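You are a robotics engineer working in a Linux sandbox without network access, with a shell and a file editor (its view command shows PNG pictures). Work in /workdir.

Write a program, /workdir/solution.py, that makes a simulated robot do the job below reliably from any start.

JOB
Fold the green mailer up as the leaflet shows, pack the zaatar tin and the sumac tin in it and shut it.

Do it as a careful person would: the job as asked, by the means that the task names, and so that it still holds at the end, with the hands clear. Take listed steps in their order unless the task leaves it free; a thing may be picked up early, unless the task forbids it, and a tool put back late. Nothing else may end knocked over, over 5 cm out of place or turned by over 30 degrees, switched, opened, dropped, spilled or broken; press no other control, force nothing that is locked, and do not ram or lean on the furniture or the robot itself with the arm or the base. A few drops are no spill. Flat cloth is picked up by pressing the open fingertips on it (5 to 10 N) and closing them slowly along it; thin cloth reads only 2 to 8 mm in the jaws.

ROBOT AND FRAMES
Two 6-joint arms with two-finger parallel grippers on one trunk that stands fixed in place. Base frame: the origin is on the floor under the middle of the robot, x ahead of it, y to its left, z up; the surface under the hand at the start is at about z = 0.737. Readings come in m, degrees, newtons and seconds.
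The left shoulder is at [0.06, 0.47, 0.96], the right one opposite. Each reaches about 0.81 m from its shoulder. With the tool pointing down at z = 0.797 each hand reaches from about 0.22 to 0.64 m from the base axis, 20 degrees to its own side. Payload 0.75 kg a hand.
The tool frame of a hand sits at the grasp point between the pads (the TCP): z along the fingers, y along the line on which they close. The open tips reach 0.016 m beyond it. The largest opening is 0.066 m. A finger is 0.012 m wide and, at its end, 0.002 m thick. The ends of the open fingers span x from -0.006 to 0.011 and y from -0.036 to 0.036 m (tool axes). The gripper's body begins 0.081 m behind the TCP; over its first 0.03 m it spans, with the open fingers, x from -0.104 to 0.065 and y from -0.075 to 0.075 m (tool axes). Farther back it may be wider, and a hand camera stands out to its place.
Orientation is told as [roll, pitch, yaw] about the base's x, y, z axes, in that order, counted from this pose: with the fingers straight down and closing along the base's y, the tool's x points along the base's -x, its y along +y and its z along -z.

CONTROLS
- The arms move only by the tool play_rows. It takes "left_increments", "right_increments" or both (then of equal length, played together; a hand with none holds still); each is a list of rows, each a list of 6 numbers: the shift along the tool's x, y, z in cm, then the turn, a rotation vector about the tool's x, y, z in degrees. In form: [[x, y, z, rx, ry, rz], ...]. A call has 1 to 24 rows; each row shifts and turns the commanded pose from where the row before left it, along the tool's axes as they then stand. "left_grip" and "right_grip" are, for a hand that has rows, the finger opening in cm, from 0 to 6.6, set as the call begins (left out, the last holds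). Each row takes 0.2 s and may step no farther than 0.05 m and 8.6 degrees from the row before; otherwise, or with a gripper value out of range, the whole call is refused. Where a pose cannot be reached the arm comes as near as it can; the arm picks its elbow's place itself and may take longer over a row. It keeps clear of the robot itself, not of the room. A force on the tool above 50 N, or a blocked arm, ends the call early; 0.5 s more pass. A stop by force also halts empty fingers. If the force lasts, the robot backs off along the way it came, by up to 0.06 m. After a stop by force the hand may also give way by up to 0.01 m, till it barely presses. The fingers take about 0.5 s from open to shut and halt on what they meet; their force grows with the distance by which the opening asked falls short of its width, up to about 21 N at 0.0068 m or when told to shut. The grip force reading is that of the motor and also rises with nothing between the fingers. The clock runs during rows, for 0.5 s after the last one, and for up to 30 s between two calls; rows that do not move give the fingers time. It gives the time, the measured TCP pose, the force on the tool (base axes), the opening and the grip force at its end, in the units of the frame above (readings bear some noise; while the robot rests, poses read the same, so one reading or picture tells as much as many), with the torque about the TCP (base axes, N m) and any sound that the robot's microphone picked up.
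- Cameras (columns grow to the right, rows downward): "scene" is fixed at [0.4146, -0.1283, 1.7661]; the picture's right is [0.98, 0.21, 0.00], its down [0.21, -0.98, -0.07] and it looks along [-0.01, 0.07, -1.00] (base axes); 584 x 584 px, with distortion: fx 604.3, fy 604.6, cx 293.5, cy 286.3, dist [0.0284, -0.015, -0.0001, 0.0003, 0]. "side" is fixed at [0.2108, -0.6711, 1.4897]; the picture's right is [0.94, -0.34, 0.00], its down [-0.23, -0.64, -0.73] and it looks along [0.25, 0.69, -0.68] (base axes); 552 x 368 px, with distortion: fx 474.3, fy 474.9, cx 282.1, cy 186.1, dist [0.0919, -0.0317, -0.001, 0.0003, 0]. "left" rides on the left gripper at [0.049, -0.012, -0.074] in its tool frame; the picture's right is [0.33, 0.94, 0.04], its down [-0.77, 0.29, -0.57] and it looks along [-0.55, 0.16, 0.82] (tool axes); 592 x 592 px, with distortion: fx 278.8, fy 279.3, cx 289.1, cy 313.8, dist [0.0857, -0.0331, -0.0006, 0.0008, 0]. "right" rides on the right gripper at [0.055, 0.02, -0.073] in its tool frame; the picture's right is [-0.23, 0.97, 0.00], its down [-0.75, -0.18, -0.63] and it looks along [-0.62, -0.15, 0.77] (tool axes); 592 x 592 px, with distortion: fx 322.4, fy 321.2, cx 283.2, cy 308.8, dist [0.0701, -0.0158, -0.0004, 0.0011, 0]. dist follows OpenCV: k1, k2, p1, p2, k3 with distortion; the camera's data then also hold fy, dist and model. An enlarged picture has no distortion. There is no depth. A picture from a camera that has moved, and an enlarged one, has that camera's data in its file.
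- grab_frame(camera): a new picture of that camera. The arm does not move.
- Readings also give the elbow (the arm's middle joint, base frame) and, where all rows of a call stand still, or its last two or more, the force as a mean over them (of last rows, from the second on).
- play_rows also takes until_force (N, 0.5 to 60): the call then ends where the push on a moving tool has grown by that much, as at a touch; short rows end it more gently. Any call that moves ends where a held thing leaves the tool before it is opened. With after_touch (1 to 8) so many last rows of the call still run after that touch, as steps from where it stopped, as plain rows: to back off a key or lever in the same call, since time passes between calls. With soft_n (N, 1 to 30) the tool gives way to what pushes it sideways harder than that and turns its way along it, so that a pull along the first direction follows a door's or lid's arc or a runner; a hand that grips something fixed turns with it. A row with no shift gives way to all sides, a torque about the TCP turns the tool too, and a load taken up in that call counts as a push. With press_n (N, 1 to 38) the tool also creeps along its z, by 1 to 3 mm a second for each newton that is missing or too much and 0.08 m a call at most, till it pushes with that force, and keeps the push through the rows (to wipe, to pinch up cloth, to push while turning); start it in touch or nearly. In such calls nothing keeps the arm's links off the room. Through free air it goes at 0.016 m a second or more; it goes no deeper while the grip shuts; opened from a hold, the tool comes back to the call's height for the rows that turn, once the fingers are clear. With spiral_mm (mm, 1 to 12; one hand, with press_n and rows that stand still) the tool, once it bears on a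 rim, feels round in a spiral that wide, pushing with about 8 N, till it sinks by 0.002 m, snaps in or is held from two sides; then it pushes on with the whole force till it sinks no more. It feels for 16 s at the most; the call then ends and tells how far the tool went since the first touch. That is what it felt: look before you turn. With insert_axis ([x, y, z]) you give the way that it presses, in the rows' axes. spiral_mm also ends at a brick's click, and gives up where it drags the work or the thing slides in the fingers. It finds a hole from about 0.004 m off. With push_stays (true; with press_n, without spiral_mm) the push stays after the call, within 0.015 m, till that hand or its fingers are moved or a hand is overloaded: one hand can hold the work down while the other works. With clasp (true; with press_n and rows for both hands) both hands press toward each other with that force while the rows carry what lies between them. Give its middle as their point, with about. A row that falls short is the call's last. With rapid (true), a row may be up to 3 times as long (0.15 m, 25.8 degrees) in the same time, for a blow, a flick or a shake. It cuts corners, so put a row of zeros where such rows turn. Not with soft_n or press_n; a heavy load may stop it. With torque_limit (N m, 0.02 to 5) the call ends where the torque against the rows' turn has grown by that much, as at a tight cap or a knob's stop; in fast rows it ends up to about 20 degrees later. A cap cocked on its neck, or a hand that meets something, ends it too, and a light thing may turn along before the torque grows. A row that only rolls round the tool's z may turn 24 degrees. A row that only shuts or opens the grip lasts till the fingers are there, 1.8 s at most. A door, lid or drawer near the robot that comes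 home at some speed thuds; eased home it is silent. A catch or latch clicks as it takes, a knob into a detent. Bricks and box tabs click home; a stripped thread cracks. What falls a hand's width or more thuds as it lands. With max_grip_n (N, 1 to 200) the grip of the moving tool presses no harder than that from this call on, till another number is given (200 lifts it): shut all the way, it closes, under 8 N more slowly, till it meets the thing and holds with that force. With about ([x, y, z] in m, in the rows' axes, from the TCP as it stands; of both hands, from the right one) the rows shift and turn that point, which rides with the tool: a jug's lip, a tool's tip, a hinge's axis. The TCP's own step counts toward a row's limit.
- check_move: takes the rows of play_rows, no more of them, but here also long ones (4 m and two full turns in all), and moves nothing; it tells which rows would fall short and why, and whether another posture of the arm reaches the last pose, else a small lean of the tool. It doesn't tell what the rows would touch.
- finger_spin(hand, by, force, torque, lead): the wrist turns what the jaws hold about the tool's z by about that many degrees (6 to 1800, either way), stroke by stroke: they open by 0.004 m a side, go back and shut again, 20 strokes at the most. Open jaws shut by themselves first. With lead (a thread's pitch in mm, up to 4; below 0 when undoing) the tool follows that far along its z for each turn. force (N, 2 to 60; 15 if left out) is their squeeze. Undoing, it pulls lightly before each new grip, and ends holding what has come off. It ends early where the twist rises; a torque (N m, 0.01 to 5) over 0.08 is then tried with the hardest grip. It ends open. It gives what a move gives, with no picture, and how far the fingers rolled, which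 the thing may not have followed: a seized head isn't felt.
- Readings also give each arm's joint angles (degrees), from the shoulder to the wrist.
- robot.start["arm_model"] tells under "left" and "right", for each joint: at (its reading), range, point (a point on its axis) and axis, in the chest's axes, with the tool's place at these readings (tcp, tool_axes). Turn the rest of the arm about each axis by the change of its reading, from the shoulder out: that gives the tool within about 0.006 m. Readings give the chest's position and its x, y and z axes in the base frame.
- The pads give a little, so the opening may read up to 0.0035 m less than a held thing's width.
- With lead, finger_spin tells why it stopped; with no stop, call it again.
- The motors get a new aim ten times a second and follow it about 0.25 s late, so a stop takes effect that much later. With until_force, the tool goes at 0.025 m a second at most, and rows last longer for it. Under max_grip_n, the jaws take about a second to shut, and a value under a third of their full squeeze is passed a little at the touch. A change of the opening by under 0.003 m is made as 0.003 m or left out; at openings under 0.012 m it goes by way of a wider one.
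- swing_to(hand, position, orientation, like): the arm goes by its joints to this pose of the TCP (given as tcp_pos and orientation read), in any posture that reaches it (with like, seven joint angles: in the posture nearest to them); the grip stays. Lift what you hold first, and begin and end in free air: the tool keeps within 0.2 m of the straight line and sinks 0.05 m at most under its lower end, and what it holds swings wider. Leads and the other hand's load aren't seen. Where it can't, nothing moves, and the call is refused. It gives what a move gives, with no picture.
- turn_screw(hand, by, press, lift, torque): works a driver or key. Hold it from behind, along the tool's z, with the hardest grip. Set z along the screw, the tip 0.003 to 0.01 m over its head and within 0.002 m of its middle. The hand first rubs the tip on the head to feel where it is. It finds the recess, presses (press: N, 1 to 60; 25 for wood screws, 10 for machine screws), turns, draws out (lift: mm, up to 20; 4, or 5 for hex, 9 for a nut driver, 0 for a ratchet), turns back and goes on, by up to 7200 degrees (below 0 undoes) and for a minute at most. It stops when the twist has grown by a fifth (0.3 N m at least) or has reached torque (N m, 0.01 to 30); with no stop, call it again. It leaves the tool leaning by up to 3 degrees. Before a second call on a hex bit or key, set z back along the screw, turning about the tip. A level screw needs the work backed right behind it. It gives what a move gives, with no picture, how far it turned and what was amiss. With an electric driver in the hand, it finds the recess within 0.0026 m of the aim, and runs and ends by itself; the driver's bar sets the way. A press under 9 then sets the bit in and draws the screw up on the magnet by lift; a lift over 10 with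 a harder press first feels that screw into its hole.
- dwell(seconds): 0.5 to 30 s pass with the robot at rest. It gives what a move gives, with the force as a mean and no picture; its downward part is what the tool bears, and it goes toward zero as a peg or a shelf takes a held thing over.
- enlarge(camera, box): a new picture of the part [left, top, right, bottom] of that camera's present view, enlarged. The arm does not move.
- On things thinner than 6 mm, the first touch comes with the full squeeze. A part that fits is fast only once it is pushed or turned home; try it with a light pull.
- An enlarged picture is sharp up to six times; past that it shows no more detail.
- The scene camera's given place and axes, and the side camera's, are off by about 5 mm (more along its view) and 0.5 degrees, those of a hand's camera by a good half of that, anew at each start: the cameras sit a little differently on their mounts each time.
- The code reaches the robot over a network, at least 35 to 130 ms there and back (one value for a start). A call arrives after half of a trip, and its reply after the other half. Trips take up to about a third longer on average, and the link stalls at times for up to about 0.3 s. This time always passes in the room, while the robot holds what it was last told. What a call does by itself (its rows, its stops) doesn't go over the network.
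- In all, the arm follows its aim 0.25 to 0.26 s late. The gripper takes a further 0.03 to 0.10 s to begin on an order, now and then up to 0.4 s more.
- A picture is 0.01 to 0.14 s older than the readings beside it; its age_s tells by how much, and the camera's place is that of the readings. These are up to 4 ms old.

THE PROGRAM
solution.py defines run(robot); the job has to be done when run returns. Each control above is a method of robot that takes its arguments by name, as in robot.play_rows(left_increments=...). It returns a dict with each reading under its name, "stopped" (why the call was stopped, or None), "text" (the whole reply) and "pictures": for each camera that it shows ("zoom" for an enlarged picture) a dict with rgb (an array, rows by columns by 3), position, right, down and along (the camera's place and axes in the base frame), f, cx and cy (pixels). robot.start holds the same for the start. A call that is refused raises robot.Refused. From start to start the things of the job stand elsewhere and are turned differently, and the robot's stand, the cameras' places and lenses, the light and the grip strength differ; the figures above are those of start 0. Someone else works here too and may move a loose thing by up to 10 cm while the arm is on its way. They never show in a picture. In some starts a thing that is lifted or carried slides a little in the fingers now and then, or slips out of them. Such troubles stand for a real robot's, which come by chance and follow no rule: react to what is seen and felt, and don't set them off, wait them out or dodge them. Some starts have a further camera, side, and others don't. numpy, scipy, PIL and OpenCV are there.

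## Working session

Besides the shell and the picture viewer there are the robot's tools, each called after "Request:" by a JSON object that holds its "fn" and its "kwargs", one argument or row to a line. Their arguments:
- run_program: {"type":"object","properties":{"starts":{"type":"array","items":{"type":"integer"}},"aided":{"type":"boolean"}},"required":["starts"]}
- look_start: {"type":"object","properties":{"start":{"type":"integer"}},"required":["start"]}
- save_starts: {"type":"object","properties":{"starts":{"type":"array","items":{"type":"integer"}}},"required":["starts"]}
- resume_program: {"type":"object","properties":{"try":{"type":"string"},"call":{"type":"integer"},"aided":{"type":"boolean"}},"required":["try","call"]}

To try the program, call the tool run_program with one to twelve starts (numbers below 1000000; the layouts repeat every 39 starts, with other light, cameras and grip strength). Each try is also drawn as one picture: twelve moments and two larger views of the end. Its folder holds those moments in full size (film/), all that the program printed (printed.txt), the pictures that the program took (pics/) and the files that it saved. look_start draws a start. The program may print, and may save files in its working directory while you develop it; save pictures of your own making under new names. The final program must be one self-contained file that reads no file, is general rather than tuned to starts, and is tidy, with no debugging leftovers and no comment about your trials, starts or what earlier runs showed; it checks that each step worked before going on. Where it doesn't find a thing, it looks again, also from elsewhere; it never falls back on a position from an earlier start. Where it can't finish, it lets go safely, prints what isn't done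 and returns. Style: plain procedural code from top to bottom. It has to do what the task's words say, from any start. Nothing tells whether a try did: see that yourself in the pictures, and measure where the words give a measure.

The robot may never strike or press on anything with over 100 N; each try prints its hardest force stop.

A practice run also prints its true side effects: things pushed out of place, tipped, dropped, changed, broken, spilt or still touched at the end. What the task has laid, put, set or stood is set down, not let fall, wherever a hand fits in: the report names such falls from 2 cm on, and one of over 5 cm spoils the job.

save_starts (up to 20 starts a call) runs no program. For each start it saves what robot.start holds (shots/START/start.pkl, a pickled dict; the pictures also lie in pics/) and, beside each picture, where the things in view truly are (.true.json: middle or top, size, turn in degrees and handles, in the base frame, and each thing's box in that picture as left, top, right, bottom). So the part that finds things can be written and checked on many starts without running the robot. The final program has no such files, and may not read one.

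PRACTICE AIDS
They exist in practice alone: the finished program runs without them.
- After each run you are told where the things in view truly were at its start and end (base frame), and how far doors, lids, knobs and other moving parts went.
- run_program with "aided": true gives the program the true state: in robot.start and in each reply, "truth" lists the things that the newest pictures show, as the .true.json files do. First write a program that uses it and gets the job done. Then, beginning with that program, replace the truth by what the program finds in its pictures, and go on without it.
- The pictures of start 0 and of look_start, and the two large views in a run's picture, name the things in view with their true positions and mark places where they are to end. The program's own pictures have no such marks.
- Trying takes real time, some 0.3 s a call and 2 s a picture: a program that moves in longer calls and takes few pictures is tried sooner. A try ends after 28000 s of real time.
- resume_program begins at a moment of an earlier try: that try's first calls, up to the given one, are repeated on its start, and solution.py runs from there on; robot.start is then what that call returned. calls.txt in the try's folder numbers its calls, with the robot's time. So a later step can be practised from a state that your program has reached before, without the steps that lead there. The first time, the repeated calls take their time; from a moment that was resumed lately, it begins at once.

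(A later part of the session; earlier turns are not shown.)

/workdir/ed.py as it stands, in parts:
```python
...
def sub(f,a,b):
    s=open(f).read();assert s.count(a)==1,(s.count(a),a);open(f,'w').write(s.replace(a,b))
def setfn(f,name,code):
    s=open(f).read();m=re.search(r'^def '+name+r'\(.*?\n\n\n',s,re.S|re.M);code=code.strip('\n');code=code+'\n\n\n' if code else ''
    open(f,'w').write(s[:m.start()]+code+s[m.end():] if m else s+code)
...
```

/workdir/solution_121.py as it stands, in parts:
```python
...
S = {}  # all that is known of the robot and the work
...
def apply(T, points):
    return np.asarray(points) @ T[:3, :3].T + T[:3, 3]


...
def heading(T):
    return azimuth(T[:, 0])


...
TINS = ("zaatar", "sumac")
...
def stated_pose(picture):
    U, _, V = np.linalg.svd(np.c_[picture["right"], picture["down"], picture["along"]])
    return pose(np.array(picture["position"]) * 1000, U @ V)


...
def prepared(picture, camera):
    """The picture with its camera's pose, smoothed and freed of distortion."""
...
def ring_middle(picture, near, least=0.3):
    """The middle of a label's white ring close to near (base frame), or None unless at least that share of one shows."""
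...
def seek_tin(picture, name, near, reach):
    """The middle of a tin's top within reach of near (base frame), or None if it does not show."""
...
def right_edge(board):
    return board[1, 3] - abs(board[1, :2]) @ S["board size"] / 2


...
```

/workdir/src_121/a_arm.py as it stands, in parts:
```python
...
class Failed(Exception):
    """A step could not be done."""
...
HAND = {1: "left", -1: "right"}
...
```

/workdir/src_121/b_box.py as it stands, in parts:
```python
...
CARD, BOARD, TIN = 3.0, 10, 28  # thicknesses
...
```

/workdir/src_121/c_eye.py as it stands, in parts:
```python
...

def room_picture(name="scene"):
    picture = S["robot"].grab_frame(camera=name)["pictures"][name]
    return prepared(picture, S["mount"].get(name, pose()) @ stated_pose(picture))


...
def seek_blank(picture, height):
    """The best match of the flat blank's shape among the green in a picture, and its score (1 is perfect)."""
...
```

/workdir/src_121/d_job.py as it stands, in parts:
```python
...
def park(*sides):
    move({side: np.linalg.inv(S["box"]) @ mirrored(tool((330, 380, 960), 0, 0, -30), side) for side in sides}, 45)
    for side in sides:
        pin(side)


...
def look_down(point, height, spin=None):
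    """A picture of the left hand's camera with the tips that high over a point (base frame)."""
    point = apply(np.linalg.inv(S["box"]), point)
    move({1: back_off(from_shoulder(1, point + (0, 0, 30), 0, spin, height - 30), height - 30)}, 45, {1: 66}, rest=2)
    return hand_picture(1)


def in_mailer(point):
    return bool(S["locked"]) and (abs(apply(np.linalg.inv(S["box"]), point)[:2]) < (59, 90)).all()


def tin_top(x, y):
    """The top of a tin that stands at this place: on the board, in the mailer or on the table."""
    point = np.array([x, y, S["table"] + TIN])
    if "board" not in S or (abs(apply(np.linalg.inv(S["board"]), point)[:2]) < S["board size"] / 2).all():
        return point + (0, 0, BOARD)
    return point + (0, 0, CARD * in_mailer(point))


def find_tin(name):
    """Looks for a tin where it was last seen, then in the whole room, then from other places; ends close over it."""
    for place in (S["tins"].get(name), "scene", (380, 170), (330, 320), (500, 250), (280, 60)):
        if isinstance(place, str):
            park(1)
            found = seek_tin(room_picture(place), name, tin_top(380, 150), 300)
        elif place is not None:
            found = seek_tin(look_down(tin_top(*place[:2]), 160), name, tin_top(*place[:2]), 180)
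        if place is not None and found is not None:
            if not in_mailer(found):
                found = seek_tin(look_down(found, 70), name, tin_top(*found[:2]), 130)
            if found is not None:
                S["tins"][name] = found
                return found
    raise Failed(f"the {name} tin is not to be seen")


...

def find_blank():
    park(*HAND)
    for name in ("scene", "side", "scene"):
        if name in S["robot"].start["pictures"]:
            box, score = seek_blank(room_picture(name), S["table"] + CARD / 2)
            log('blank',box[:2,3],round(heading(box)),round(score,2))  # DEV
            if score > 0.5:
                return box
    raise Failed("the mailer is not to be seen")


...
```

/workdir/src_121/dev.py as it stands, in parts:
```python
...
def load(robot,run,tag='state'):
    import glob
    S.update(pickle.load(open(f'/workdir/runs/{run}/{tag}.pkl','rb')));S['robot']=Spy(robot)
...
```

View /workdir/tmp/m.png

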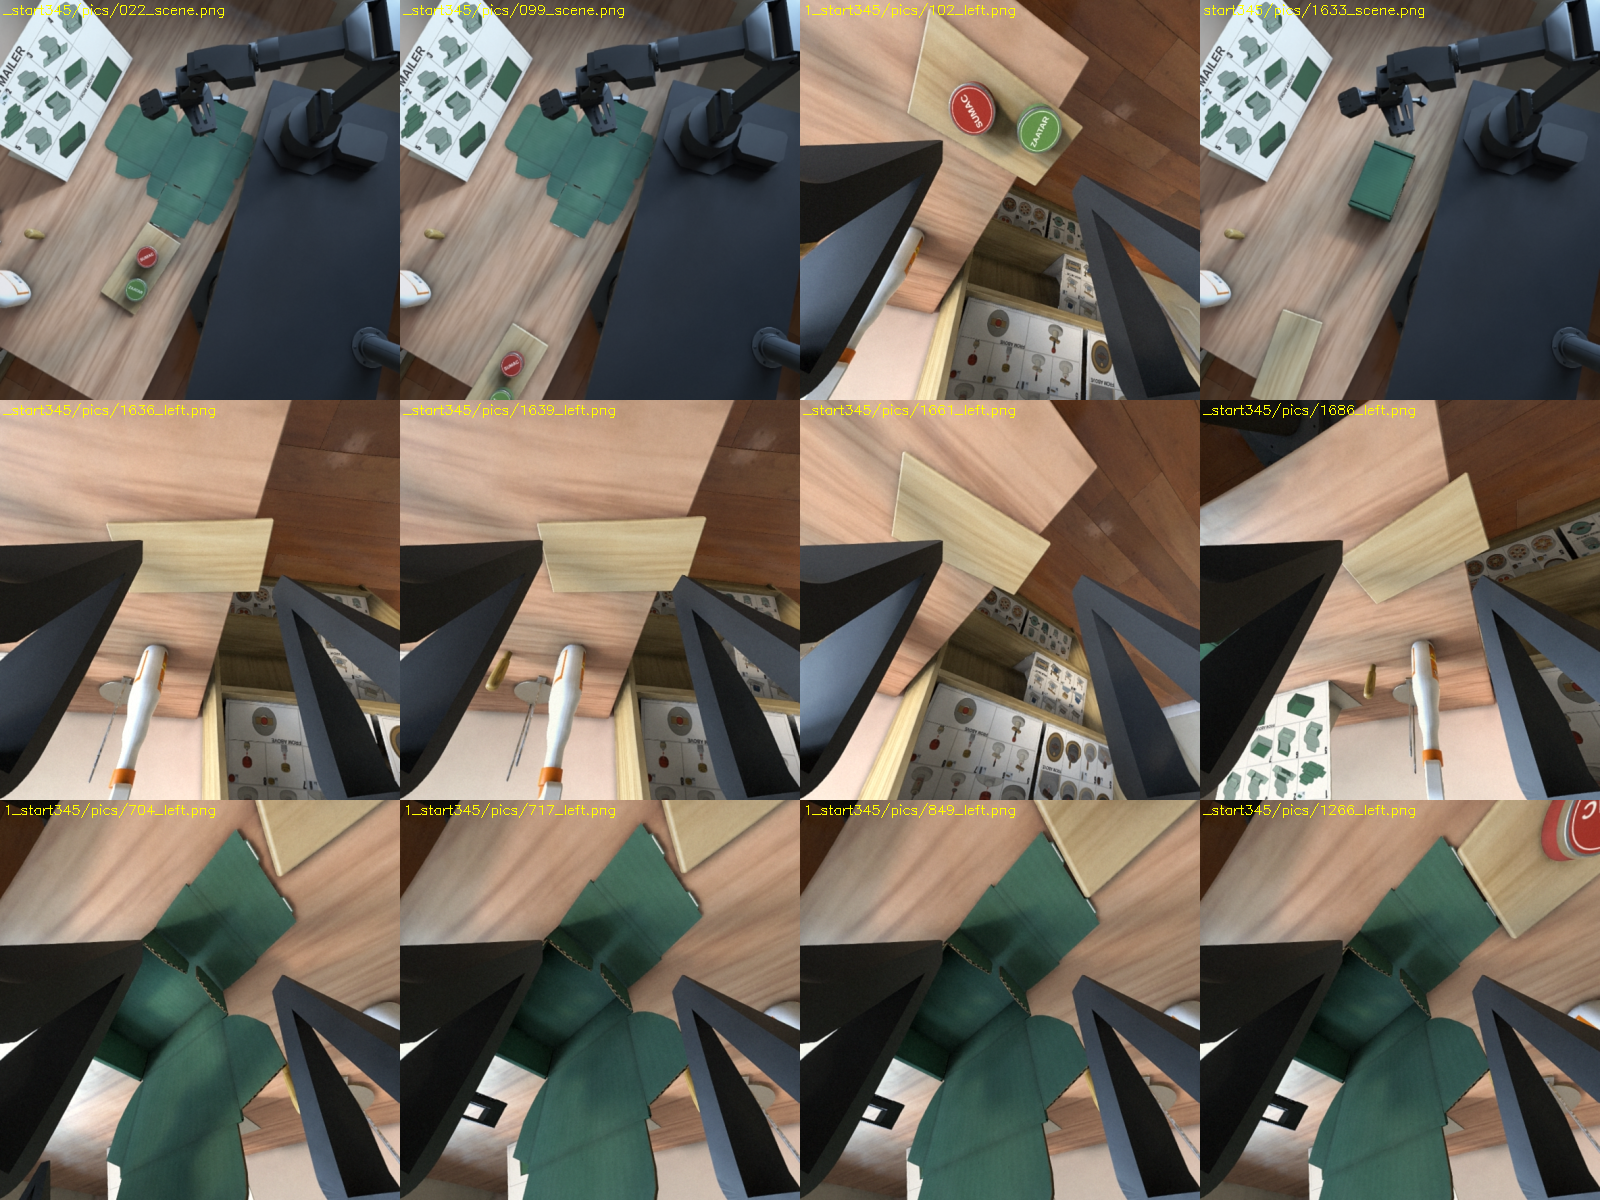

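```bash
cd /workdir && cat src/e_fold.py
```

```text
# ---------------------------------------------------------------- folding

def as_left(side, angles=None):
    """The creases' angles, with those of this side standing for the left ones."""
    angles = S["angles"] if angles is None else angles
    return {name if isinstance(name, str) else (name[0], name[1] * side): angle for name, angle in angles.items()}


VIEWS = [tool((-25, 140, 150), 5, -60, -60), tool((-50, 175, 135), 30, 130, -35)]
LID_VIEWS = [tool((-70, 150, 125), 62, 90, 0), tool((-70, 120, 185), 30, 90, -60)]


def look(side, expected=None, views=VIEWS[:1]):
    """This hand looks where the mailer lies and how its creases stand. Gives them as as_left does.

    expected holds the creases that were just worked on, with the angles at which they should have come to rest.
    """
    expected, before = as_left(side, expected or {}), S["box"]
    S["angles"].update(expected)
    for places in (views, VIEWS[::-1], VIEWS):
        pictures = []
        for place in places:
            work(side, place, 40, 66, rest=2)
            pin(side)
            pictures.append(hand_picture(side))
        keep(pictures,list(expected));bef=S['box'],dict(S['angles'])  # DEV
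        box, angles, misfit = fit_mailer(pictures, list(expected))
        settled, S["box"] = close_to(box, 25, 10) and misfit < 3500, box
        S["angles"],angles0=angles,S["angles"];looked(bef,expected,misfit);S["angles"]=angles0  # DEV
        if settled:
            worked = ["lid"] + [name for name, angle in S["angles"].items() if angle]
            S["angles"] = {name: max(angle, 0) if name in worked or angle > 12 else 0 for name, angle in angles.items()}
            S["tins"].update({name: apply(box, top) for name, top in S["packed"].items()})
            check(S["force"][-side][2] > -10 or close_to(before, 25, 10), "the mailer has been moved")
            return as_left(side)
    raise Failed("the mailer does not look as it should")


def slope(side, name):
    """The angle at which the edge by which a panel is lifted stands over its crease. The back wall is lifted by the lid."""
    return as_left(side)[name] + 0.65 * S["angles"]["lid"] * (name == "back")


def against(hinge, angle, inward, onward, turn=0):
    """A force on a panel's edge: toward its hinge and on along its arc."""
    return hinge[:3, :3] @ (rot("y", -angle) @ (-inward, -inward * np.tan(np.radians(turn)), onward))


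def about(hinge, angle):
    return hinge @ pose(axes=rot("y", -angle)) @ np.linalg.inv(hinge)


def prise_up(side, name, push, onward, edge, bow, slant, gap, flip, turn, rises):
    """Lifts a panel that lies flat: a pad pushes on its edge and takes it up by friction.

    edge is the place on the edge, from the panel's crease; bow holds the angles that the creases are bent to.
    """
    angles = {**as_left(side), **dict.fromkeys(bow, 0)}
    hinge, (reach, along) = crease(name, angles), edge

    def at(part, out):
        point = apply(panel(name, {**angles, **{n: a * part for n, a in bow.items()}}), (reach + out, along, height))
        return pad(pose(point, hinge[:3, :3]), 0, (0, 0, 0), np.interp(part, (0, 1), rises), slant, gap, flip, turn)

    def bear(inward, down):
        work(side, at(0, 0), 3, force=against(hinge, 0, inward, -down, turn))
        return (mirrored(here(side), side) - at(0, 0))[:3, 3] @ hinge[:3, 0]

    def follow(parts, inward, onward):
        work(side, [at(part, 0) for part in parts], 10, rest=0,
             force=[against(hinge, part * sum(bow.values()), inward, onward * min(1, 3 * part), turn) for part in parts])

    height = 6 * abs(sin(slant)) - CARD / 2
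    before = at(0, 9)
    work(side, shifted(before, z=80), 35, gap, rest=0)
    for weight in (4, 7, 10):  # a tip that bears too lightly on the table rides over the edge
        work(side, shifted(before, z=9), 35)
        table = touch_down({side: mirrored(before, side)}, weight)[side][2, 3]
        height += np.clip(table, before[2, 3] - 3, before[2, 3] + 3) - at(0, 9)[2, 3]
        for inward, eased in ((5, 2), (7, 3), (9, 3), (11, 4)):
            short = bear(inward, weight - eased)
            if short < 3.5:
                break
        if short > -5:
            break
    bear(2, weight + 3)  # seats the tip on the table, so that it takes the whole thickness of the edge
    reach += np.clip(bear(6, weight + 1), -4, 3)
    show(('in', weight, inward, round(short), round(reach-edge[0]), round(height)))  # DEV
    follow(np.linspace(0, 1, 15)[1:], push, onward)
    show('top', [side])  # DEV
    follow(np.linspace(1, 0.45, 5)[1:], 2, 0)
    work(side, [at(0.45, 12), shifted(at(0.45, 12), z=70)], 15, rest=0)


def push_over(side, name, edge, slant, gap, flip, turn, rises, goal, depth, newtons):
    """Sets a pad behind the raised edge of a panel and folds it to goal. Gives the way back."""
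    hinge, (reach, along), start = crease(name, as_left(side)), edge, slope(side, name)
    depth = min(depth, reach * sin(start) - 3)

    def at(angle):
        share = np.clip((angle - rises[1] + 15) / 30, 0, 1)
        behind = pad(hinge, angle, (reach - depth * share, along, -CARD / 2), np.clip(angle, *rises), slant, gap, flip, turn)
        return back_off(behind, -depth * (1 - share))

    clear = pose(hinge[:3, 0] * 9)
    work(side, [shifted(clear @ at(start), z=80), shifted(clear @ back_off(at(start), depth), z=10)], 35, gap, rest=0)
    work(side, [clear @ back_off(at(start), depth), clear @ at(start)], 8)
    work(side, at(start), 4, force=-hinge[:3, 0] * min(newtons, 4), rest=0)
    folding = np.linspace(start, goal, 16)
    work(side, [at(a) for a in folding], 15,
         force=[against(hinge, a, np.interp(np.clip(a, *rises) - a, (15, 55), (0, 5)), newtons, turn) for a in folding])
    show('over', [side])  # DEV
    rest = max(0.55 * goal - 10, start + 5)
    return [at(a) for a in np.linspace(goal, rest, 8)] + [clear @ back_off(at(rest), 60)]


def pinching(name, angle, place, slant, flip, angles):
    """The pose in which a hand holds a panel by its faces."""
    return pad(crease(name, angles), angle, (*place, 0), angle, slant, 0, flip)


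def pinch(side, T):
    work(side, T, 8)
    work(side, T, grip=0, rest=4)
    check(0.8 < opening(side) < 7, "the fingers missed the card")


def lift_by_ear(side, slant, flip):
    ear = ("front ear", 1)
    push_over(side, ear, (55, 22), slant, 28, flip, 0, (62, 62), 60, 18, 2)
    held = pinching(ear, 62, (20, 28), slant, flip, as_left(side))
    pinch(side, held)
    hinge = crease("front", {})
    rising = range(3, 46, 3)
    work(side, [about(hinge, a) @ held for a in rising], force=[against(hinge, a, 0, 3) for a in rising])
    work(side, [about(hinge, a) @ held for a in (42, 36, 30, 26)])
    work(side, about(hinge, 26) @ held, grip=28, rest=2)
    work(side, back_off(about(hinge, 26) @ held, 70), 12, rest=0)


def sweep_ear(side, wall, goal, posture):
    """The shut fingers take an ear of a standing wall round to goal and let it spring back."""
    name, angles = (wall + " ear", 1), as_left(side)
    start, rest = angles.get(name, 0) - 20, 0.55 * goal - 20

    def at(angle):
        gives = np.interp(angle, (start + 15, start + 35, 85, 150), (0, 12, 10, 0)) * (angles[wall] < 80)
        along = 22 if wall == "front" else -14
        x, y, z = apply(crease(name, {wall: angles[wall] + gives}), rot("y", -angle) @ (43, along, -5))
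        behind = np.interp(angle, (-5, 15), (24, 0)) * (wall == "back")
        return level((x, y, max(z, 7), -behind)) @ tool((0, 0, 0), *posture)

    def clear(angle):
        return shifted(at(angle), 18 * (angle <= 0 and wall == "back"), 20 * (angle > 0))

    work(side, [back_off(clear(start), 100), back_off(clear(start), 35)], 35, 0, rest=0)
    work(side, [clear(start)] + [at(a) for a in np.linspace(start, goal, 16)], 12)
    show('swept', [side])  # DEV
    start = max(start, rest - 15)
    work(side, [at(a) for a in np.linspace(goal, rest, 8)] + [clear(rest), back_off(clear(rest), 100)], 20, rest=0)


def hold_front(side, height=25, slant=21):
    """This hand takes the front wall by its faces, stands it upright and presses the mailer down. The other lets go."""
    angles = np.linspace(S["angles"]["front"], 90, 7)
    path = [pad(crease("front", {}), angle, (height, -51, 0), max(angle, 80), -slant, 0) for angle in angles]
    gap = np.interp(angles[0], (45, 85), (62, 24))
    work(side, [shifted(path[0], y=40, z=110), shifted(path[0], -42 * cos(max(angles[0], 80)), 0, 42)], 35, gap, rest=0)
    pinch(side, path[0])
    work(side, path, force=np.linspace((0, 0, -4), (0, 0, -20), 7))
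    S["angles"]["front"] = 90
    if opening(-side) < 7:
        let_go(-side)


def let_go(side):
    move({side: here(side)}, rest=0)
    move({side: aimed(side)}, grip={side: 24}, rest=2)
    move({side: [shifted(aimed(side), z=40), shifted(aimed(side), y=50 * side, z=110)]}, 15, rest=0)


def on_inner_wall(angles, reach, rise, gap, flip=-1):
    """The hand with its outer pad on the outside of the left inner wall."""
    point = apply(panel(("inner", 1), dict(zip(SIDE_WALL, angles))), (reach, 14, -CARD / 2))
    return pad(pose(point, rot("z", 90)), 0, (0, 0, 0), rise, np.interp(angles[0], (0, 60), (5, 13)), gap, flip)


def raise_side(side):
    """Pushes a lifted side wall upright and bends its inner half inward."""
    start = np.array([as_left(side)[name] for name in SIDE_WALL])
    depth = min(14, on_inner_wall(start, 53, 90, 0)[2, 3] - 4)
    flip = -1 if S["locked"] else 1  # the hand's wide side must keep off an upright lid

    def at(angles):
        share = np.clip((sum(angles) - 60) / 30, 0, 1)
        return back_off(on_inner_wall(angles, 53 - depth * share, 73, 40, flip), -depth * (1 - share))

    before = shifted(at(start), y=8)
    work(side, [shifted(before, z=60), shifted(back_off(before, depth), z=10)], 35, 40, rest=0)
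    work(side, [back_off(before, depth), before], 8)
    work(side, at(start), 4, force=(0, -4, 0))
    upright, bent, rest = np.maximum((85, 15, 20), start), (91, 44, 44), (45, 22, 22)
    work(side, [at(a) for a in np.r_[np.linspace(start, upright, 12), np.linspace(upright, bent, 8)]], 8,
         force=np.r_[np.linspace((0, -4, 2), (0, -2, 0), 12), np.linspace((0, -2, 0), (0, -1, -4), 8)])
    zshow('bent', side)  # DEV
    work(side, [at(a) for a in np.linspace(bent, rest, 8)] + [shifted(at(rest), y=10, z=50)], 20, rest=0)


def roll_in(side):
    """One finger takes the inner wall down while the other backs the outer wall; then they squeeze the tabs home.

    Tells whether the two walls have come together.
    """
    def over(y, z, rise):
        return pad(pose((-14, y, z), rot("z", 90)), 0, (0, 0, 0), rise, 13, -48, -1)

    def astride(gap, height):
        return pad(pose((-14, 96.5, height), rot("z", 90)), 0, (0, 0, 0), 90, 13, gap, -1)

    def rocking(height, angle):
        return [astride(13, height) @ pose(axes=rot("y", a)) for a in (0, angle, -angle, 0)]

    bend = sum(as_left(side)[name] for name in SIDE_WALL[1:])
    out, low = np.interp(bend, (55, 88), (9, 0)), np.interp(bend, (55, 88, 100, 112), (69, 60, 60, 56))
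    # The hand leans as far as its wrist allows, so that the outer finger meets the wall below its crease.
    for rise in range(68, 79):
        if 0 < side * inverse(side, S["box"] @ mirrored(over(98, low, rise), side))[5] < 172:
            break
    places = ((120 + out, 135), (110 + 2 * out, 100), (106 + 2 * out, 74 + out), (98 + out, low + 1), (78, low - 2))
    path = [over(y, z, rise) for y, z in places] + [over(54, 53, 78)]
    work(side, path[:2], 35, 44, rest=0)
    work(side, path[2:], 7, force=np.linspace((0, 0, -1), (0, -3, -2), 4), rest=0)
    zshow('level', side)  # DEV
    for gap, height in ((40, 42), (40, 26), (32, 14), (24, 10), (16, 11)):
        work(side, astride(gap, height), 4, gap, force=(0, 0, -5), rest=0)
        zshow((gap, round(opening(side))), side)  # DEV
        check(here(side)[2, 3] < height + 10, "the inner wall does not go down")
    for gap, newtons in ((7, 27), (4, 32), (6, 35)):
        work(side, astride(13, 14), 3, gap, force=(0, 0, -3), rest=3)
        zshow(('shut', opening(side)), side)  # DEV
        for _ in range(3):
            if opening(side) > 11:
                work(side, astride(16, 9), 4, opening(side) + 4, force=(0, 0, -5), rest=2)
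                work(side, rocking(13, 5), 3, gap, force=(0, 0, -3))
                zshow(('again', opening(side)), side)  # DEV
        for share, angle in ((0.6, 0), (1, 0), (1, 6)):
            if S["clicks"] < 2 and opening(side) < 13:
                work(side, rocking(here(side)[2, 3] - 1, angle), 3, force=(0, 0, -newtons * share), rest=0)
                zshow((round(newtons*share), angle, opening(side),round(here(side)[2,3])), side)  # DEV
        together = opening(side) < 11
        work(side, astride(13, 8), force=(0, 0, -3), rest=0)
        if S["clicks"] > 1 or gap == 6:
            break
        work(side, astride(13, 8), grip=opening(side) + 4, force=(0, 0, -3), rest=2)
        work(side, astride(13, 16), 4, rest=0)
    work(side, astride(13, 8), grip=24, rest=2)
    work(side, astride(13, 75), 15, rest=0)
    zshow('up', side)  # DEV
    work(side, astride(18, 72), 10, 0, rest=2)
    work(side, [astride(18, 59)] * 2, 5, force=[(0, 0, -4), (0, 0, -22)], rest=2)
    zshow('pressed', side)  # DEV
    lift_off([side], 60)
    return together or S["clicks"] > 1


def on_ears(wall, ear, gap=26):
    """The hand with a finger across each left ear, where the back wall and its ear stand at these angles."""
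    name = ("back ear", 1)
    contact = pose(apply(panel(name, {"back": wall, name: ear}), (39, -46.3, 0)), rot("y", max(wall, 86) - 92))
    return contact @ tool((0, 0, 0), 66, 90, -90) @ pose((-11.5, -6 - gap / 2, 19))


def hold_ears(side):
    """Lays a finger across each ear of this side and presses them down, which raises both walls.

    The back wall is left leaning a little, or the side wall would not pass the wing.
    """
    now, upright = (S["angles"]["back"], S["angles"]["back ear", side]), (86, 100)
    start = on_ears(*now)
    work(side, [shifted(start, -10, 70, 60), shifted(start, -4, 40, 16), shifted(start, 0, 0, 10)], 30, 26, rest=0)
    work(side, start, 3, force=(0, 0, -5), rest=0)
    show('on', [side])  # DEV
    work(side, [on_ears(*both) for both in np.linspace(now, upright, 10)], force=(-2, -2, -10))
    show('drawn', [side])  # DEV
    work(side, on_ears(*upright), force=(0, -5, -22))
    show('pressed', [side])  # DEV


def draw_upright(side):
    """The fingers on the ears close a little and so draw the back wall upright, whose ear would else stand too high."""
    lean = min(89 - S["angles"]["back"], 10)
    if lean > 2:
        gap = 26 - max(0.85 * lean, 3.1)
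        work(side, on_ears(86 + lean, 100, gap), 3, gap, force=(0, -5, -22), rest=2)
        S["angles"]["back"] += lean
        show(('upright', round(lean), opening(side)), [side])  # DEV


def level_fingers(point):
    """The fingers reach in from the side with their lower edge level and its end at point."""
    return tool(point, 70, 90, -90) @ pose((-6, 0, 0))


def iron_top(side):
    """The shut fingers lay the side wall's top over the ears and press its crease in."""
    def at(y, z):
        return level_fingers((-10, y, z))

    work(side, [at(175, 140), at(170, 64)], 35, 0, rest=0)
    work(side, [at(120, 68), at(95, 72), at(76, 68)], 10, force=(0, -3, 0), rest=0)
    zshow('laid', side)  # DEV
    if not S["locked"]:
        draw_upright(-side)
    for y, z, newtons in ((73, 61, 12), (70, 59, 24), (68, 57, 32), (68, 56, 39)):
        if newtons < 35 or here(side)[2, 3] > 54.5:
            work(side, at(y, z), 3, force=(0, -6, -newtons))
            zshow((newtons, round(here(side)[2, 3], 1)), side)  # DEV
    work(side, [at(72, 70), at(110, 100), at(150, 130)], 20, rest=0)
```

```bash
cd /workdir && cat src/b_box.py; cat b.sh final.sh ed.py at.sh; cat src/fake.py
```

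```text
# ---------------------------------------------------------------- the mailer

def symmetric(half):
    return half + [(x, -y) for x, y in half[::-1]]


CARD, BOARD, TIN = 3.0, 10, 28  # thicknesses
TINS = ("zaatar", "sumac")
EAR = [(0, 3.5), (51, 3.5), (55, 7), (55, 37.5), (30.5, 51), (0, 53.5)]
WING = [(0, 2), (11.8, 5), (20.8, 12), (30.3, 23), (38.1, 36), (46.1, 52.5), (46.1, 92), (0, 108.5)]

# Each panel: its parent, its crease's place and heading in the parent's frame, and its outline in
# its own frame, in which x runs away from the crease and z points into the finished box.
PANELS = {
    "bottom": (None, (0, 0), 0, symmetric([(59, 93.2), (-59, 93.2)])),
    "front": ("bottom", (-59, 0), 180, symmetric([(44.4, 2.8), (47.2, 7.8), (55, 11), (55, 90), (0, 90)])),
    "back": ("bottom", (59, 0), 0, symmetric([(55, 90), (0, 90)])),
    "lid": ("back", (55, 0), 0, symmetric([(115, 82.3), (0, 82.3)])),
    "tuck": ("lid", (115, 0), 0,
             symmetric([(49.3, 55.6), (47.6, 64), (42.9, 71.2), (35.7, 75.9), (27.3, 77.6), (0, 77.6)])),
}
for g in HAND:
    PANELS["outer", g] = ("bottom", (0, 93.2 * g), 90 * g, symmetric([(55.1, 60.5), (0, 60.5)]))
    PANELS["top", g] = (("outer", g), (55.1, 0), 0, symmetric([(6.9, 56.2), (0, 56.5)]))
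    PANELS["inner", g] = (("top", g), (6.9, 0), 0, symmetric([(53.1, 53.5), (0, 56.2)]))
    PANELS["front ear", g] = ("front", (0, -90 * g), -90 * g, [(x, y * g) for x, y in EAR][::g])
    PANELS["back ear", g] = ("back", (0, 90 * g), 90 * g, [(x, -y * g) for x, y in EAR][::-g])
    PANELS["wing", g] = ("lid", (0, 82.2 * g), 90 * g, [(x, -y * g) for x, y in WING][::-g])
SIDE_WALL = [("outer", 1), ("top", 1), ("inner", 1)]
WALLS = ["front", "back", ("front ear", 1), ("back ear", 1)] + SIDE_WALL
LID = ["lid", "tuck", ("wing", 1)]


def panels(angles):
    """The frames of all panels in the mailer's frame, with the creases at these angles."""
    frames = {None: np.eye(4)}
    for name, (parent, (x, y), turn, _) in PANELS.items():
        c, s, C, Z = cos(turn), sin(turn), cos(angles.get(name, 0)), sin(angles.get(name, 0))
        frames[name] = frames[parent] @ [[c * C, -s, -c * Z, x], [s * C, c, -s * Z, y], [Z, 0, C, 0], [0, 0, 0, 1]]
    return frames


def crease(name, angles):
    """The frame of a panel as it would lie unfolded."""
    return panel(name, {**angles, name: 0})


def panel(name, angles):
    return panels(angles)[name]


def pad(hinge, angle, point, rise, slant, gap, flip=1, turn=0):
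    """The hand with the end of its outer pad at a point of a panel that stands at angle about hinge.

    The hand itself stands at the angle rise about the hinge, slants along it and is turned about the
    upright. The fingers are gap apart; flip is the direction along the hinge in which the camera sits.
    """
    z = -np.array([cos(rise) * cos(slant), sin(slant), sin(rise) * cos(slant)])
    y = -flip * np.array([-sin(rise), 0, cos(rise)])
    axes = rot("z", turn) @ np.c_[np.cross(y, z), y, z]
    return hinge @ pose(rot("y", -angle) @ point, axes) @ pose((0, -flip * gap / 2, 0))


cat src/a_arm.py src/b_box.py src/c_eye.py src/d_job.py src/e_fold.py src/f_shut.py src/g_main.py src/dev.py > solution.py; echo "OPT.update($1)" >> solution.py; [ -n "$2" ] && cat $2 >> solution.py; python -m py_compile solution.py
cat src/[a-g]_*.py | sed -e 's/STEPS\[done:\]\[:2\]))  # DEV \[:2\]/STEPS[done:]))/' | grep -v '# DEV' > solution.py
python -m py_compile solution.py; wc solution.py; awk 'length>130' solution.py | wc -l
import re
def sub(f,a,b):
    s=open(f).read();assert s.count(a)==1,(s.count(a),a);open(f,'w').write(s.replace(a,b))
def setfn(f,name,code):
    s=open(f).read();m=re.search(r'^def '+name+r'\(.*?\n\n\n',s,re.S|re.M);code=code.strip('\n');code=code+'\n\n\n' if code else ''
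    open(f,'w').write(s[:m.start()]+code+s[m.end():] if m else s+code)
A,B,C,D='src/a_arm.py','src/b_box.py','src/c_eye.py','src/d_job.py'
E='src/e_fold.py'
F='src/f_shut.py'
G='src/g_main.py'
# call numbers of the saved states of a run
d=runs/$1; echo $d $(cat $d/printed.txt $d/log.txt 2>/dev/null | grep saved | while read a tag t v; do echo $tag=$(grep -F " $v s" $d/calls.txt | tail -1 | awk '{print $1}'); done)
exec(open('src/dry.py').read())
for f in ('e_fold','f_shut'): exec(open(f'src/{f}.py').read())
import inspect
S.update(aim={},gaps={1:66,-1:66},angles={},skip=(),log=[],lim=8)
for g in HAND: S['aim'][g]=mirrored(tool((330,380,960),0,0,-30),g)
here=aimed;S['force']={g:np.zeros(3) for g in HAND};S['adrift']=set();S['offsets']={g:np.zeros(6) for g in HAND}
def show(*a,**k): pass
def opening(g): return max(S['gaps'][g],3)
def move(paths,step=25,grip=None,force=None,rest=1,**o):
    paths={g:S['box']@np.reshape(p,(-1,4,4)) for g,p in paths.items()};S['gaps'].update(grip or {});W={}
    for i in range(max(map(len,paths.values()))):
        ways={g:difference(S['aim'][g],paths[g][i]) for g in paths};A=dict(S['aim'])
        n=1+int(max(max(np.linalg.norm(w[:3])/15,np.linalg.norm(w[3:])/10) for w in ways.values()))
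        for k in range(1,n+1):
            for g in paths:
                S['aim'][g]=between(g,A[g],paths[g][i],k/n);q=inverse(g,S['aim'][g])
                if not in_reach(g,S['aim'][g]) or q[1]>66 or q[4]<14: W['.LR'[g]+('near' if in_reach(g,S['aim'][g]) else 'REACH')]=(0,q.round().astype(int).tolist(),i)
            for key,v in clear({g:aimed(g) for g in HAND},S['gaps'],S['angles'],30,S['skip']).items():
                if (key[0] in ['.LR'[g] for g in paths] or 'hand' in key) and v[0]<(30 if key[2:] in('hand','plat') else S['lim']) and v[0]<W.get(key,(99,))[0]: W[key]=v+(i,)
    S['log'].append(({g:aimed(g) for g in HAND},dict(S['gaps']),dict(S['angles'])))
    fr=[f for f in inspect.stack()[1:] if f.function not in('work','<module>')]
    if W and str(W)!=S.get('lw'): print(len(S['log'])-1,fr[0].function if fr else '',*[f'{k}={v}'.replace(' ','').replace("'",'') for k,v in W.items()])
    S['lw']=str(W)
def touch_down(poses,n): move(poses);return poses
def pics(idx,az=-150,el=25,out='tmp/m.png'):
    ims=[draw(*S['log'][i],az,el,320,.75) for i in idx];ims+=[ims[0]*0]*(-len(ims)%4 if len(ims)>4 else 0)
    cv2.imwrite(out,np.vstack([np.hstack(ims[i:i+4]) for i in range(0,len(ims),4)]))
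```

```bash
cd /workdir && cat > tmp/lack.py <<'E'
import glob,pickle,sys
exec(open('solution_121.py').read())
np.set_printoptions(suppress=True,precision=0)
for f in sorted(glob.glob('runs/1[01]*/s9.pkl')):
    s=pickle.load(open(f,'rb'));S.update(s)
    if 'board' not in s: continue
    p=apply(S['box'],(-16,208,0)); q=apply(np.linalg.inv(S['board']),p)[:2]
    d=np.linalg.norm(np.maximum(abs(q)-S['board size']/2,0))
    print(f.split('/')[1],S['box'][:2,3],round(heading(S['box'])),'gap',round(right_edge(S['board'])-p[1]),round(d),end=' | ')
E
python tmp/lack.py; echo; cat > tmp/glare.py <<'E'
import json
from PIL import Image
exec(open('solution_121.py').read())
def pic(p):
    j=json.load(open(p+'.json')); j['rgb']=np.array(Image.open(p+'.png').convert('RGB')); return prepared(j,stated_pose(j))
P='runs/121_start353/pics/'
p=pic(P+'014_left')
print(seek_tin(p,'zaatar',np.array([281,164,776.]),130),[ring_middle(p,np.array([281,164,776.]),l) for l in (.3,.45,.6)])
for n in ('000_scene','000_side'):
    print(n,[seek_tin(pic(P+n),t,np.array([380,150,776.]),300) for t in TINS])
E
python tmp/glare.py
```

```text
102_start1 [398. -19.] 0 gap 26 39 | 102_start19 [381. -36.] -1 gap 56 56 | 102_start20 [388. -32.] -1 gap 36 43 | 102_start38 [392. -37.] -1 gap 42 54 | 102_start42 [395. -25.] 0 gap 37 96 | 102_start50 [386. -31.] -2 gap 27 46 | 102_start56 [392. -26.] -1 gap 52 79 | 102_start65 [379. -52.] 1 gap 67 76 | 102_start72 [389. -89.] 2 gap 43 51 | 102_start75 [393. -22.] -1 gap 32 55 | 107_start101 [401. -52.] -1 gap 27 76 | 107_start103 [403. -51.] 1 gap 55 63 | 107_start108 [381. -38.] -1 gap 41 67 | 107_start63 [380. -42.] 0 gap 53 55 | 107_start71 [394. -22.] -1 gap 27 60 | 107_start78 [389. -27.] 0 gap 31 40 | 107_start80 [400. -15.] -2 gap 30 35 | 107_start83 [400.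 -41.] -1 gap 48 90 | 107_start85 [393. -20.] -3 gap 23 37 | 107_start91 [383. -45.] 0 gap 46 52 | 107_start92 [384. -31.] -2 gap 28 53 | 107_start99 [405. -41.] 0 gap 50 56 | 116_start301 [ 392. -104.] 0 gap 32 44 | 116_start302 [ 385. -122.] 3 gap 52 64 | 116_start303 [ 398. -114.] 1 gap 39 58 | 116_start304 [ 396. -116.] 2 gap 40 71 | 
None [array([281. , 172.5, 776. ]), None, None]
000_scene [None, array([385., 146., 776.])]
000_side [None, array([375.5, 155.5, 776. ])]
```

```bash
cd /workdir && cat > tmp/e.py <<'E'
from ed import *
setfn(D,'find_tin','''
def tin_pictures(last):
    """Pictures in which a tin may show, one after the other, each with the place and the reach that it serves.

    The room is pictured anew wherever the hand has gone, as the hand may have hidden the tin.
    """
    if last is not None:
        yield look_down(tin_top(*last[:2]), 160), last[:2], 180
    park(1)
    yield room_picture(), (380, 150), 300
    for place in ((290, 190), (380, 170), (330, 320), (500, 250), (280, 60)):
        yield look_down(tin_top(*place), 160), place, 180
        for camera in room_cameras():
            yield room_picture(camera), (380, 150), 300


def find_tin(name):
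    """Finds a tin and ends close over it, from another side if its lid glares."""
    for picture, place, reach in tin_pictures(S["tins"].get(name)):
        near = seek_tin(picture, name, tin_top(*place), reach)
        if near is None:
            continue
        for spin in (None, 10, -100):
            found = near if in_mailer(near) else seek_tin(look_down(near, 70, spin), name, tin_top(*near[:2]), 130)
            log('tin?',name,picture.get('side',0),near[:2],spin,found)  # DEV
            if found is not None:
                S["tins"][name] = found
                return found
    raise Failed(f"the {name} tin is not to be seen")
''')
sub(C,'''def room_picture(name="scene"):''','''def room_cameras():
    return [name for name in ("scene", "side") if name in S["robot"].start["pictures"]]


def room_picture(name="scene"):''')
setfn(D,'find_blank','''
def find_blank():
    park(*HAND)
    for camera in room_cameras() * 2:
        box, score = seek_blank(room_picture(camera), S["table"] + CARD / 2)
        log('blank',box[:2,3],round(heading(box)),round(score,2))  # DEV
        if score > 0.5:
            return box
    raise Failed("the mailer is not to be seen")
''')
E
PYTHONPATH=. python tmp/e.py; grep -h "^blank" runs/1[01]*/log.txt runs/120*/log.txt | awk '{print $NF}' | sort -n | head -12 | tr '\n' ' '; echo; grep -h "^board" runs/1[01]*/log.txt | awk '{print $2, $NF}' | sort -k1,1 -k2,2n | uniq -c | awk '{printf "%s:%s x%s  ",$2,$3,$1}'; sed -n '/^def move/,/^def work/p' src/a_arm.py
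```

```text
0.58 0.59 0.62 0.62 0.67 0.67 0.67 0.67 0.67 0.67 0.7 0.7 
0:0.78 x1  0:0.81 x3  0:0.83 x1  0:0.85 x2  0:0.86 x1  0:0.87 x2  0:0.91 x3  0:0.93 x1  0:0.94 x1  0:0.95 x1  0:0.96 x1  0:0.99 x1  0:1.0 x1  0:1.01 x1  0:1.02 x6  0:1.03 x4  0:1.04 x5  0:1.05 x6  0:1.06 x4  0:1.07 x5  0:1.08 x1  0:1.09 x3  0:1.1 x3  0:1.11 x3  0:1.12 x2  0:1.13 x3  0:1.14 x8  0:1.15 x4  0:1.16 x3  0:1.17 x1  0:1.18 x1  1:0.83 x1  1:0.87 x1  [236.4:0.91 x1  [238.3:0.72 x1  [275.:0.86 x1  [281.2:1.03 x1  [285.:0.99 x1  [286.6:0.23 x1  [287.8:0.15 x1  [288.9:0.12 x1  [288.9:0.14 x1  [289.1:0.26 x1  [289.2:0.25 x1  [290.8:0.15 x1  [300.3:1.13 x1  [308.6:1.12 x1  [327.:1.04 x1  [331.6:1.0 x1  [333.6:1.13 x1  [334.4:0.83 x1  [334.6:1.05 x1  [334.7:1.09 x1  [337.6:1.0 x1  [338.6:1.03 x1  [339.4:0.97 x1  [339.6:1.02 x1  [340.:1.0 x1  [340.2:1.0 x1  [341.6:0.96 x1  [343.:1.01 x1  [343.3:1.0 x1  [344.:1.04 x1  [345.3:1.03 x1  [349.:1.04 x1  [356.5:0.96 x1  [357.1:0.93 x1  [358.6:1.06 x1  [359.7:0.87 x1  [362.3:0.84 x1  [362.3:1.04 x1  [362.9:0.11 x2  [369.6:1.05 x1  [369.8:0.95 x1  [373.1:1.07 x1  [374.:1.05 x1  [376.1:1.1 x1  [376.8:1.0 x1  [379.1:1.08 x1  [379.4:1.05 x1  [380.5:0.82 x1  [381.:1.08 x1  [381.1:0.82 x1  [381.7:1.1 x1  [381.8:0.83 x1  [382.5:0.82 x1  [382.6:1.15 x1  [382.7:0.8 x1  [393.7:1.0 x1  [393.7:1.01 x1  [394.3:1.0 x1  [395.3:1.04 x1  [404.:0.92 x1  [407.9:0.93 x1  [408.8:0.92 x1  [418.3:0.99 x1  [425.8:1.0 x1  [426.3:1.06 x1  [427.2:0.93 x1  [431.:0.79 x1  [431.8:1.04 x1  [433.9:0.73 x1  [435.9:1.13 x1  [435.9:1.14 x1  [436.8:0.88 x1  [436.8:1.0 x1  [438.7:1.12 x1  [469.3:0.94 x1  [489.:0.98 x1  [493.1:0.98 x1  [512.1:1.0 x1  def move(paths, step=25, grip=None, force=None, rest=1):
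    """Moves the hands through poses {side: pose or list}, at most step mm a row.

    force {side: vector or list} is what the tips are to push with at those poses.
    """
    paths = {side: [reachable(side, S["box"] @ T) for T in np.reshape(path, (-1, 4, 4))] for side, path in paths.items()}
    count = max(map(len, paths.values()))
    pushes = {side: np.broadcast_to((force or {}).get(side, 0.0), (count, 3)) @ S["box"][:3, :3].T for side in paths}
    before = {side: joints(side) for side in paths}
    commands = {side: [] for side in paths}
    aim, push = dict(S["aim"]), dict(S["force"])
    for i in range(count):
        ways = {side: difference(aim[side], paths[side][i]) for side in paths}
        rows = max(max(np.linalg.norm(way[:3]) / step, np.linalg.norm(way[3:]) / min(6, step),
                       np.linalg.norm(pushes[side][i] - push[side]) / 8) for side, way in ways.items())
        rows = max(1, int(np.ceil(rows)))
        for side in paths:
            for part in np.arange(1, rows + 1) / rows:
                q = inverse(side, reachable(side, between(side, aim[side], paths[side][i], part)))
                change, before[side] = q - before[side], q
                S["moving"][side] = np.where(abs(change) > 0.03, np.sign(change), S["moving"][side])
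                ahead = lead(side, q, S["moving"][side], push[side] + (pushes[side][i] - push[side]) * part)
                commands[side].append(forward(side, q + ahead - S["offsets"][side]))
            aim[side], push[side] = paths[side][i], pushes[side][i]
    chain = {side: [S["command"][side]] for side in paths}
    for targets in zip(*commands.values()):
        ways = [difference(chain[side][-1], T) for side, T in zip(paths, targets)]
        rows = 1 + int(max(max(np.linalg.norm(way[:3]) / 48, np.linalg.norm(way[3:]) / 8.4) for way in ways))
        for side, way in zip(paths, ways):
            chain[side] += [chain[side][-1] @ twist(way * (j + 1) / rows) for j in range(rows)]
    play({side: poses[1:] + poses[-1:] * rest for side, poses in chain.items()}, grip or {})
    S["aim"], S["force"] = aim, push


def tool(point, lean=0, toward=0, spin=0):
    """Tips at point, the hand leaning toward that azimuth; at spin 0 the fingers close along y."""
    return pose(point, rot("ZYZ", [toward, lean, spin - toward]) @ DOWN)


def touch_down(poses, newtons):
    """Sets the fingertips {side: pose} down on what lies there. Gives the poses in which they bear.

    The joints give by up to a millimetre for each newton, so the push also finds a surface that lies lower.
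    """
    move(poses, force={side: (0, 0, newtons / 2) for side in poses}, rest=0)
    move({side: [T] * 5 for side, T in poses.items()},
         force={side: [(0, 0, z * newtons) for z in (0.2, -0.1, -0.4, -0.7, -1)] for side in poses})
    for _ in range(5):
        found = {side: pose(here(side)[:3, 3], T[:3, :3]) for side, T in poses.items()}
        move(found, force={side: (0, 0, -newtons) for side in poses}, rest=0)
        if max((found[side] - here(side))[2, 3] for side in poses) < 1.2:
            break
        log('sinks', [(found[side] - here(side))[2, 3].round(1) for side in poses])  # DEV
    return found


def begin(robot):
    S.update(robot=robot, reply=robot.start, box=pose(), table=742, model=card_model())
    S.update(angles={}, locked=[], tins={}, packed={}, clicks=0)
    for key in ("offsets", "mount", "moving"):
        S[key] = {side: np.zeros(6) for side in HAND}
    S["force"] = {side: np.zeros(3) for side in HAND}
    S["aim"], S["command"] = {side: read_pose(side) for side in HAND}, {}
    guess_commands()


def slide(paths, newtons):
    """Draws what lies under the pressing fingertips along these paths, and makes up for what it trails."""
    force = {}
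    for side, path in paths.items():
        way = (path[-1] - path[0])[:3, 3]
        # An arm that stretches digs in if it meets more friction than it is led for, one that pulls if it meets less.
        stretches = way @ (path[0][:3, 3] - apply(np.linalg.inv(S["box"]), shoulder(side))) > 0
        force[side] = ((0.6 if stretches else 0.3) * way / (np.linalg.norm(way) + 2) - (0, 0, 1)) * newtons

    def on_surface(side, T):
        return shifted(T, z=(here(side) - T)[2, 3])

    for poses in zip(*paths.values()):
        move({side: on_surface(side, T) for side, T in zip(paths, poses)}, 10, force=force, rest=0)
        show(('sl', [force[side].round().tolist() for side in paths]), paths)  # DEV
        for side in paths:  # a hand that begins to dig in is eased
            force[side][2] += np.clip(0.4 * (S["reply"][HAND[side] + "_wrist_force"][2] - newtons - 8), 0, 6)
    if len(paths) == 1:
        move({side: on_surface(side, shifted(path[-1], *(path[-1] - here(side))[:2, 3]))}, 5, force=force)


def lift_off(sides, height):
    """Takes the push away, then lifts the hands."""
    move({side: [here(side), shifted(here(side), z=8), shifted(aimed(side), z=height)] for side in sides}, rest=0)


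def work(side, path, step=25, grip=None, force=(0, 0, 0), rest=1):
```

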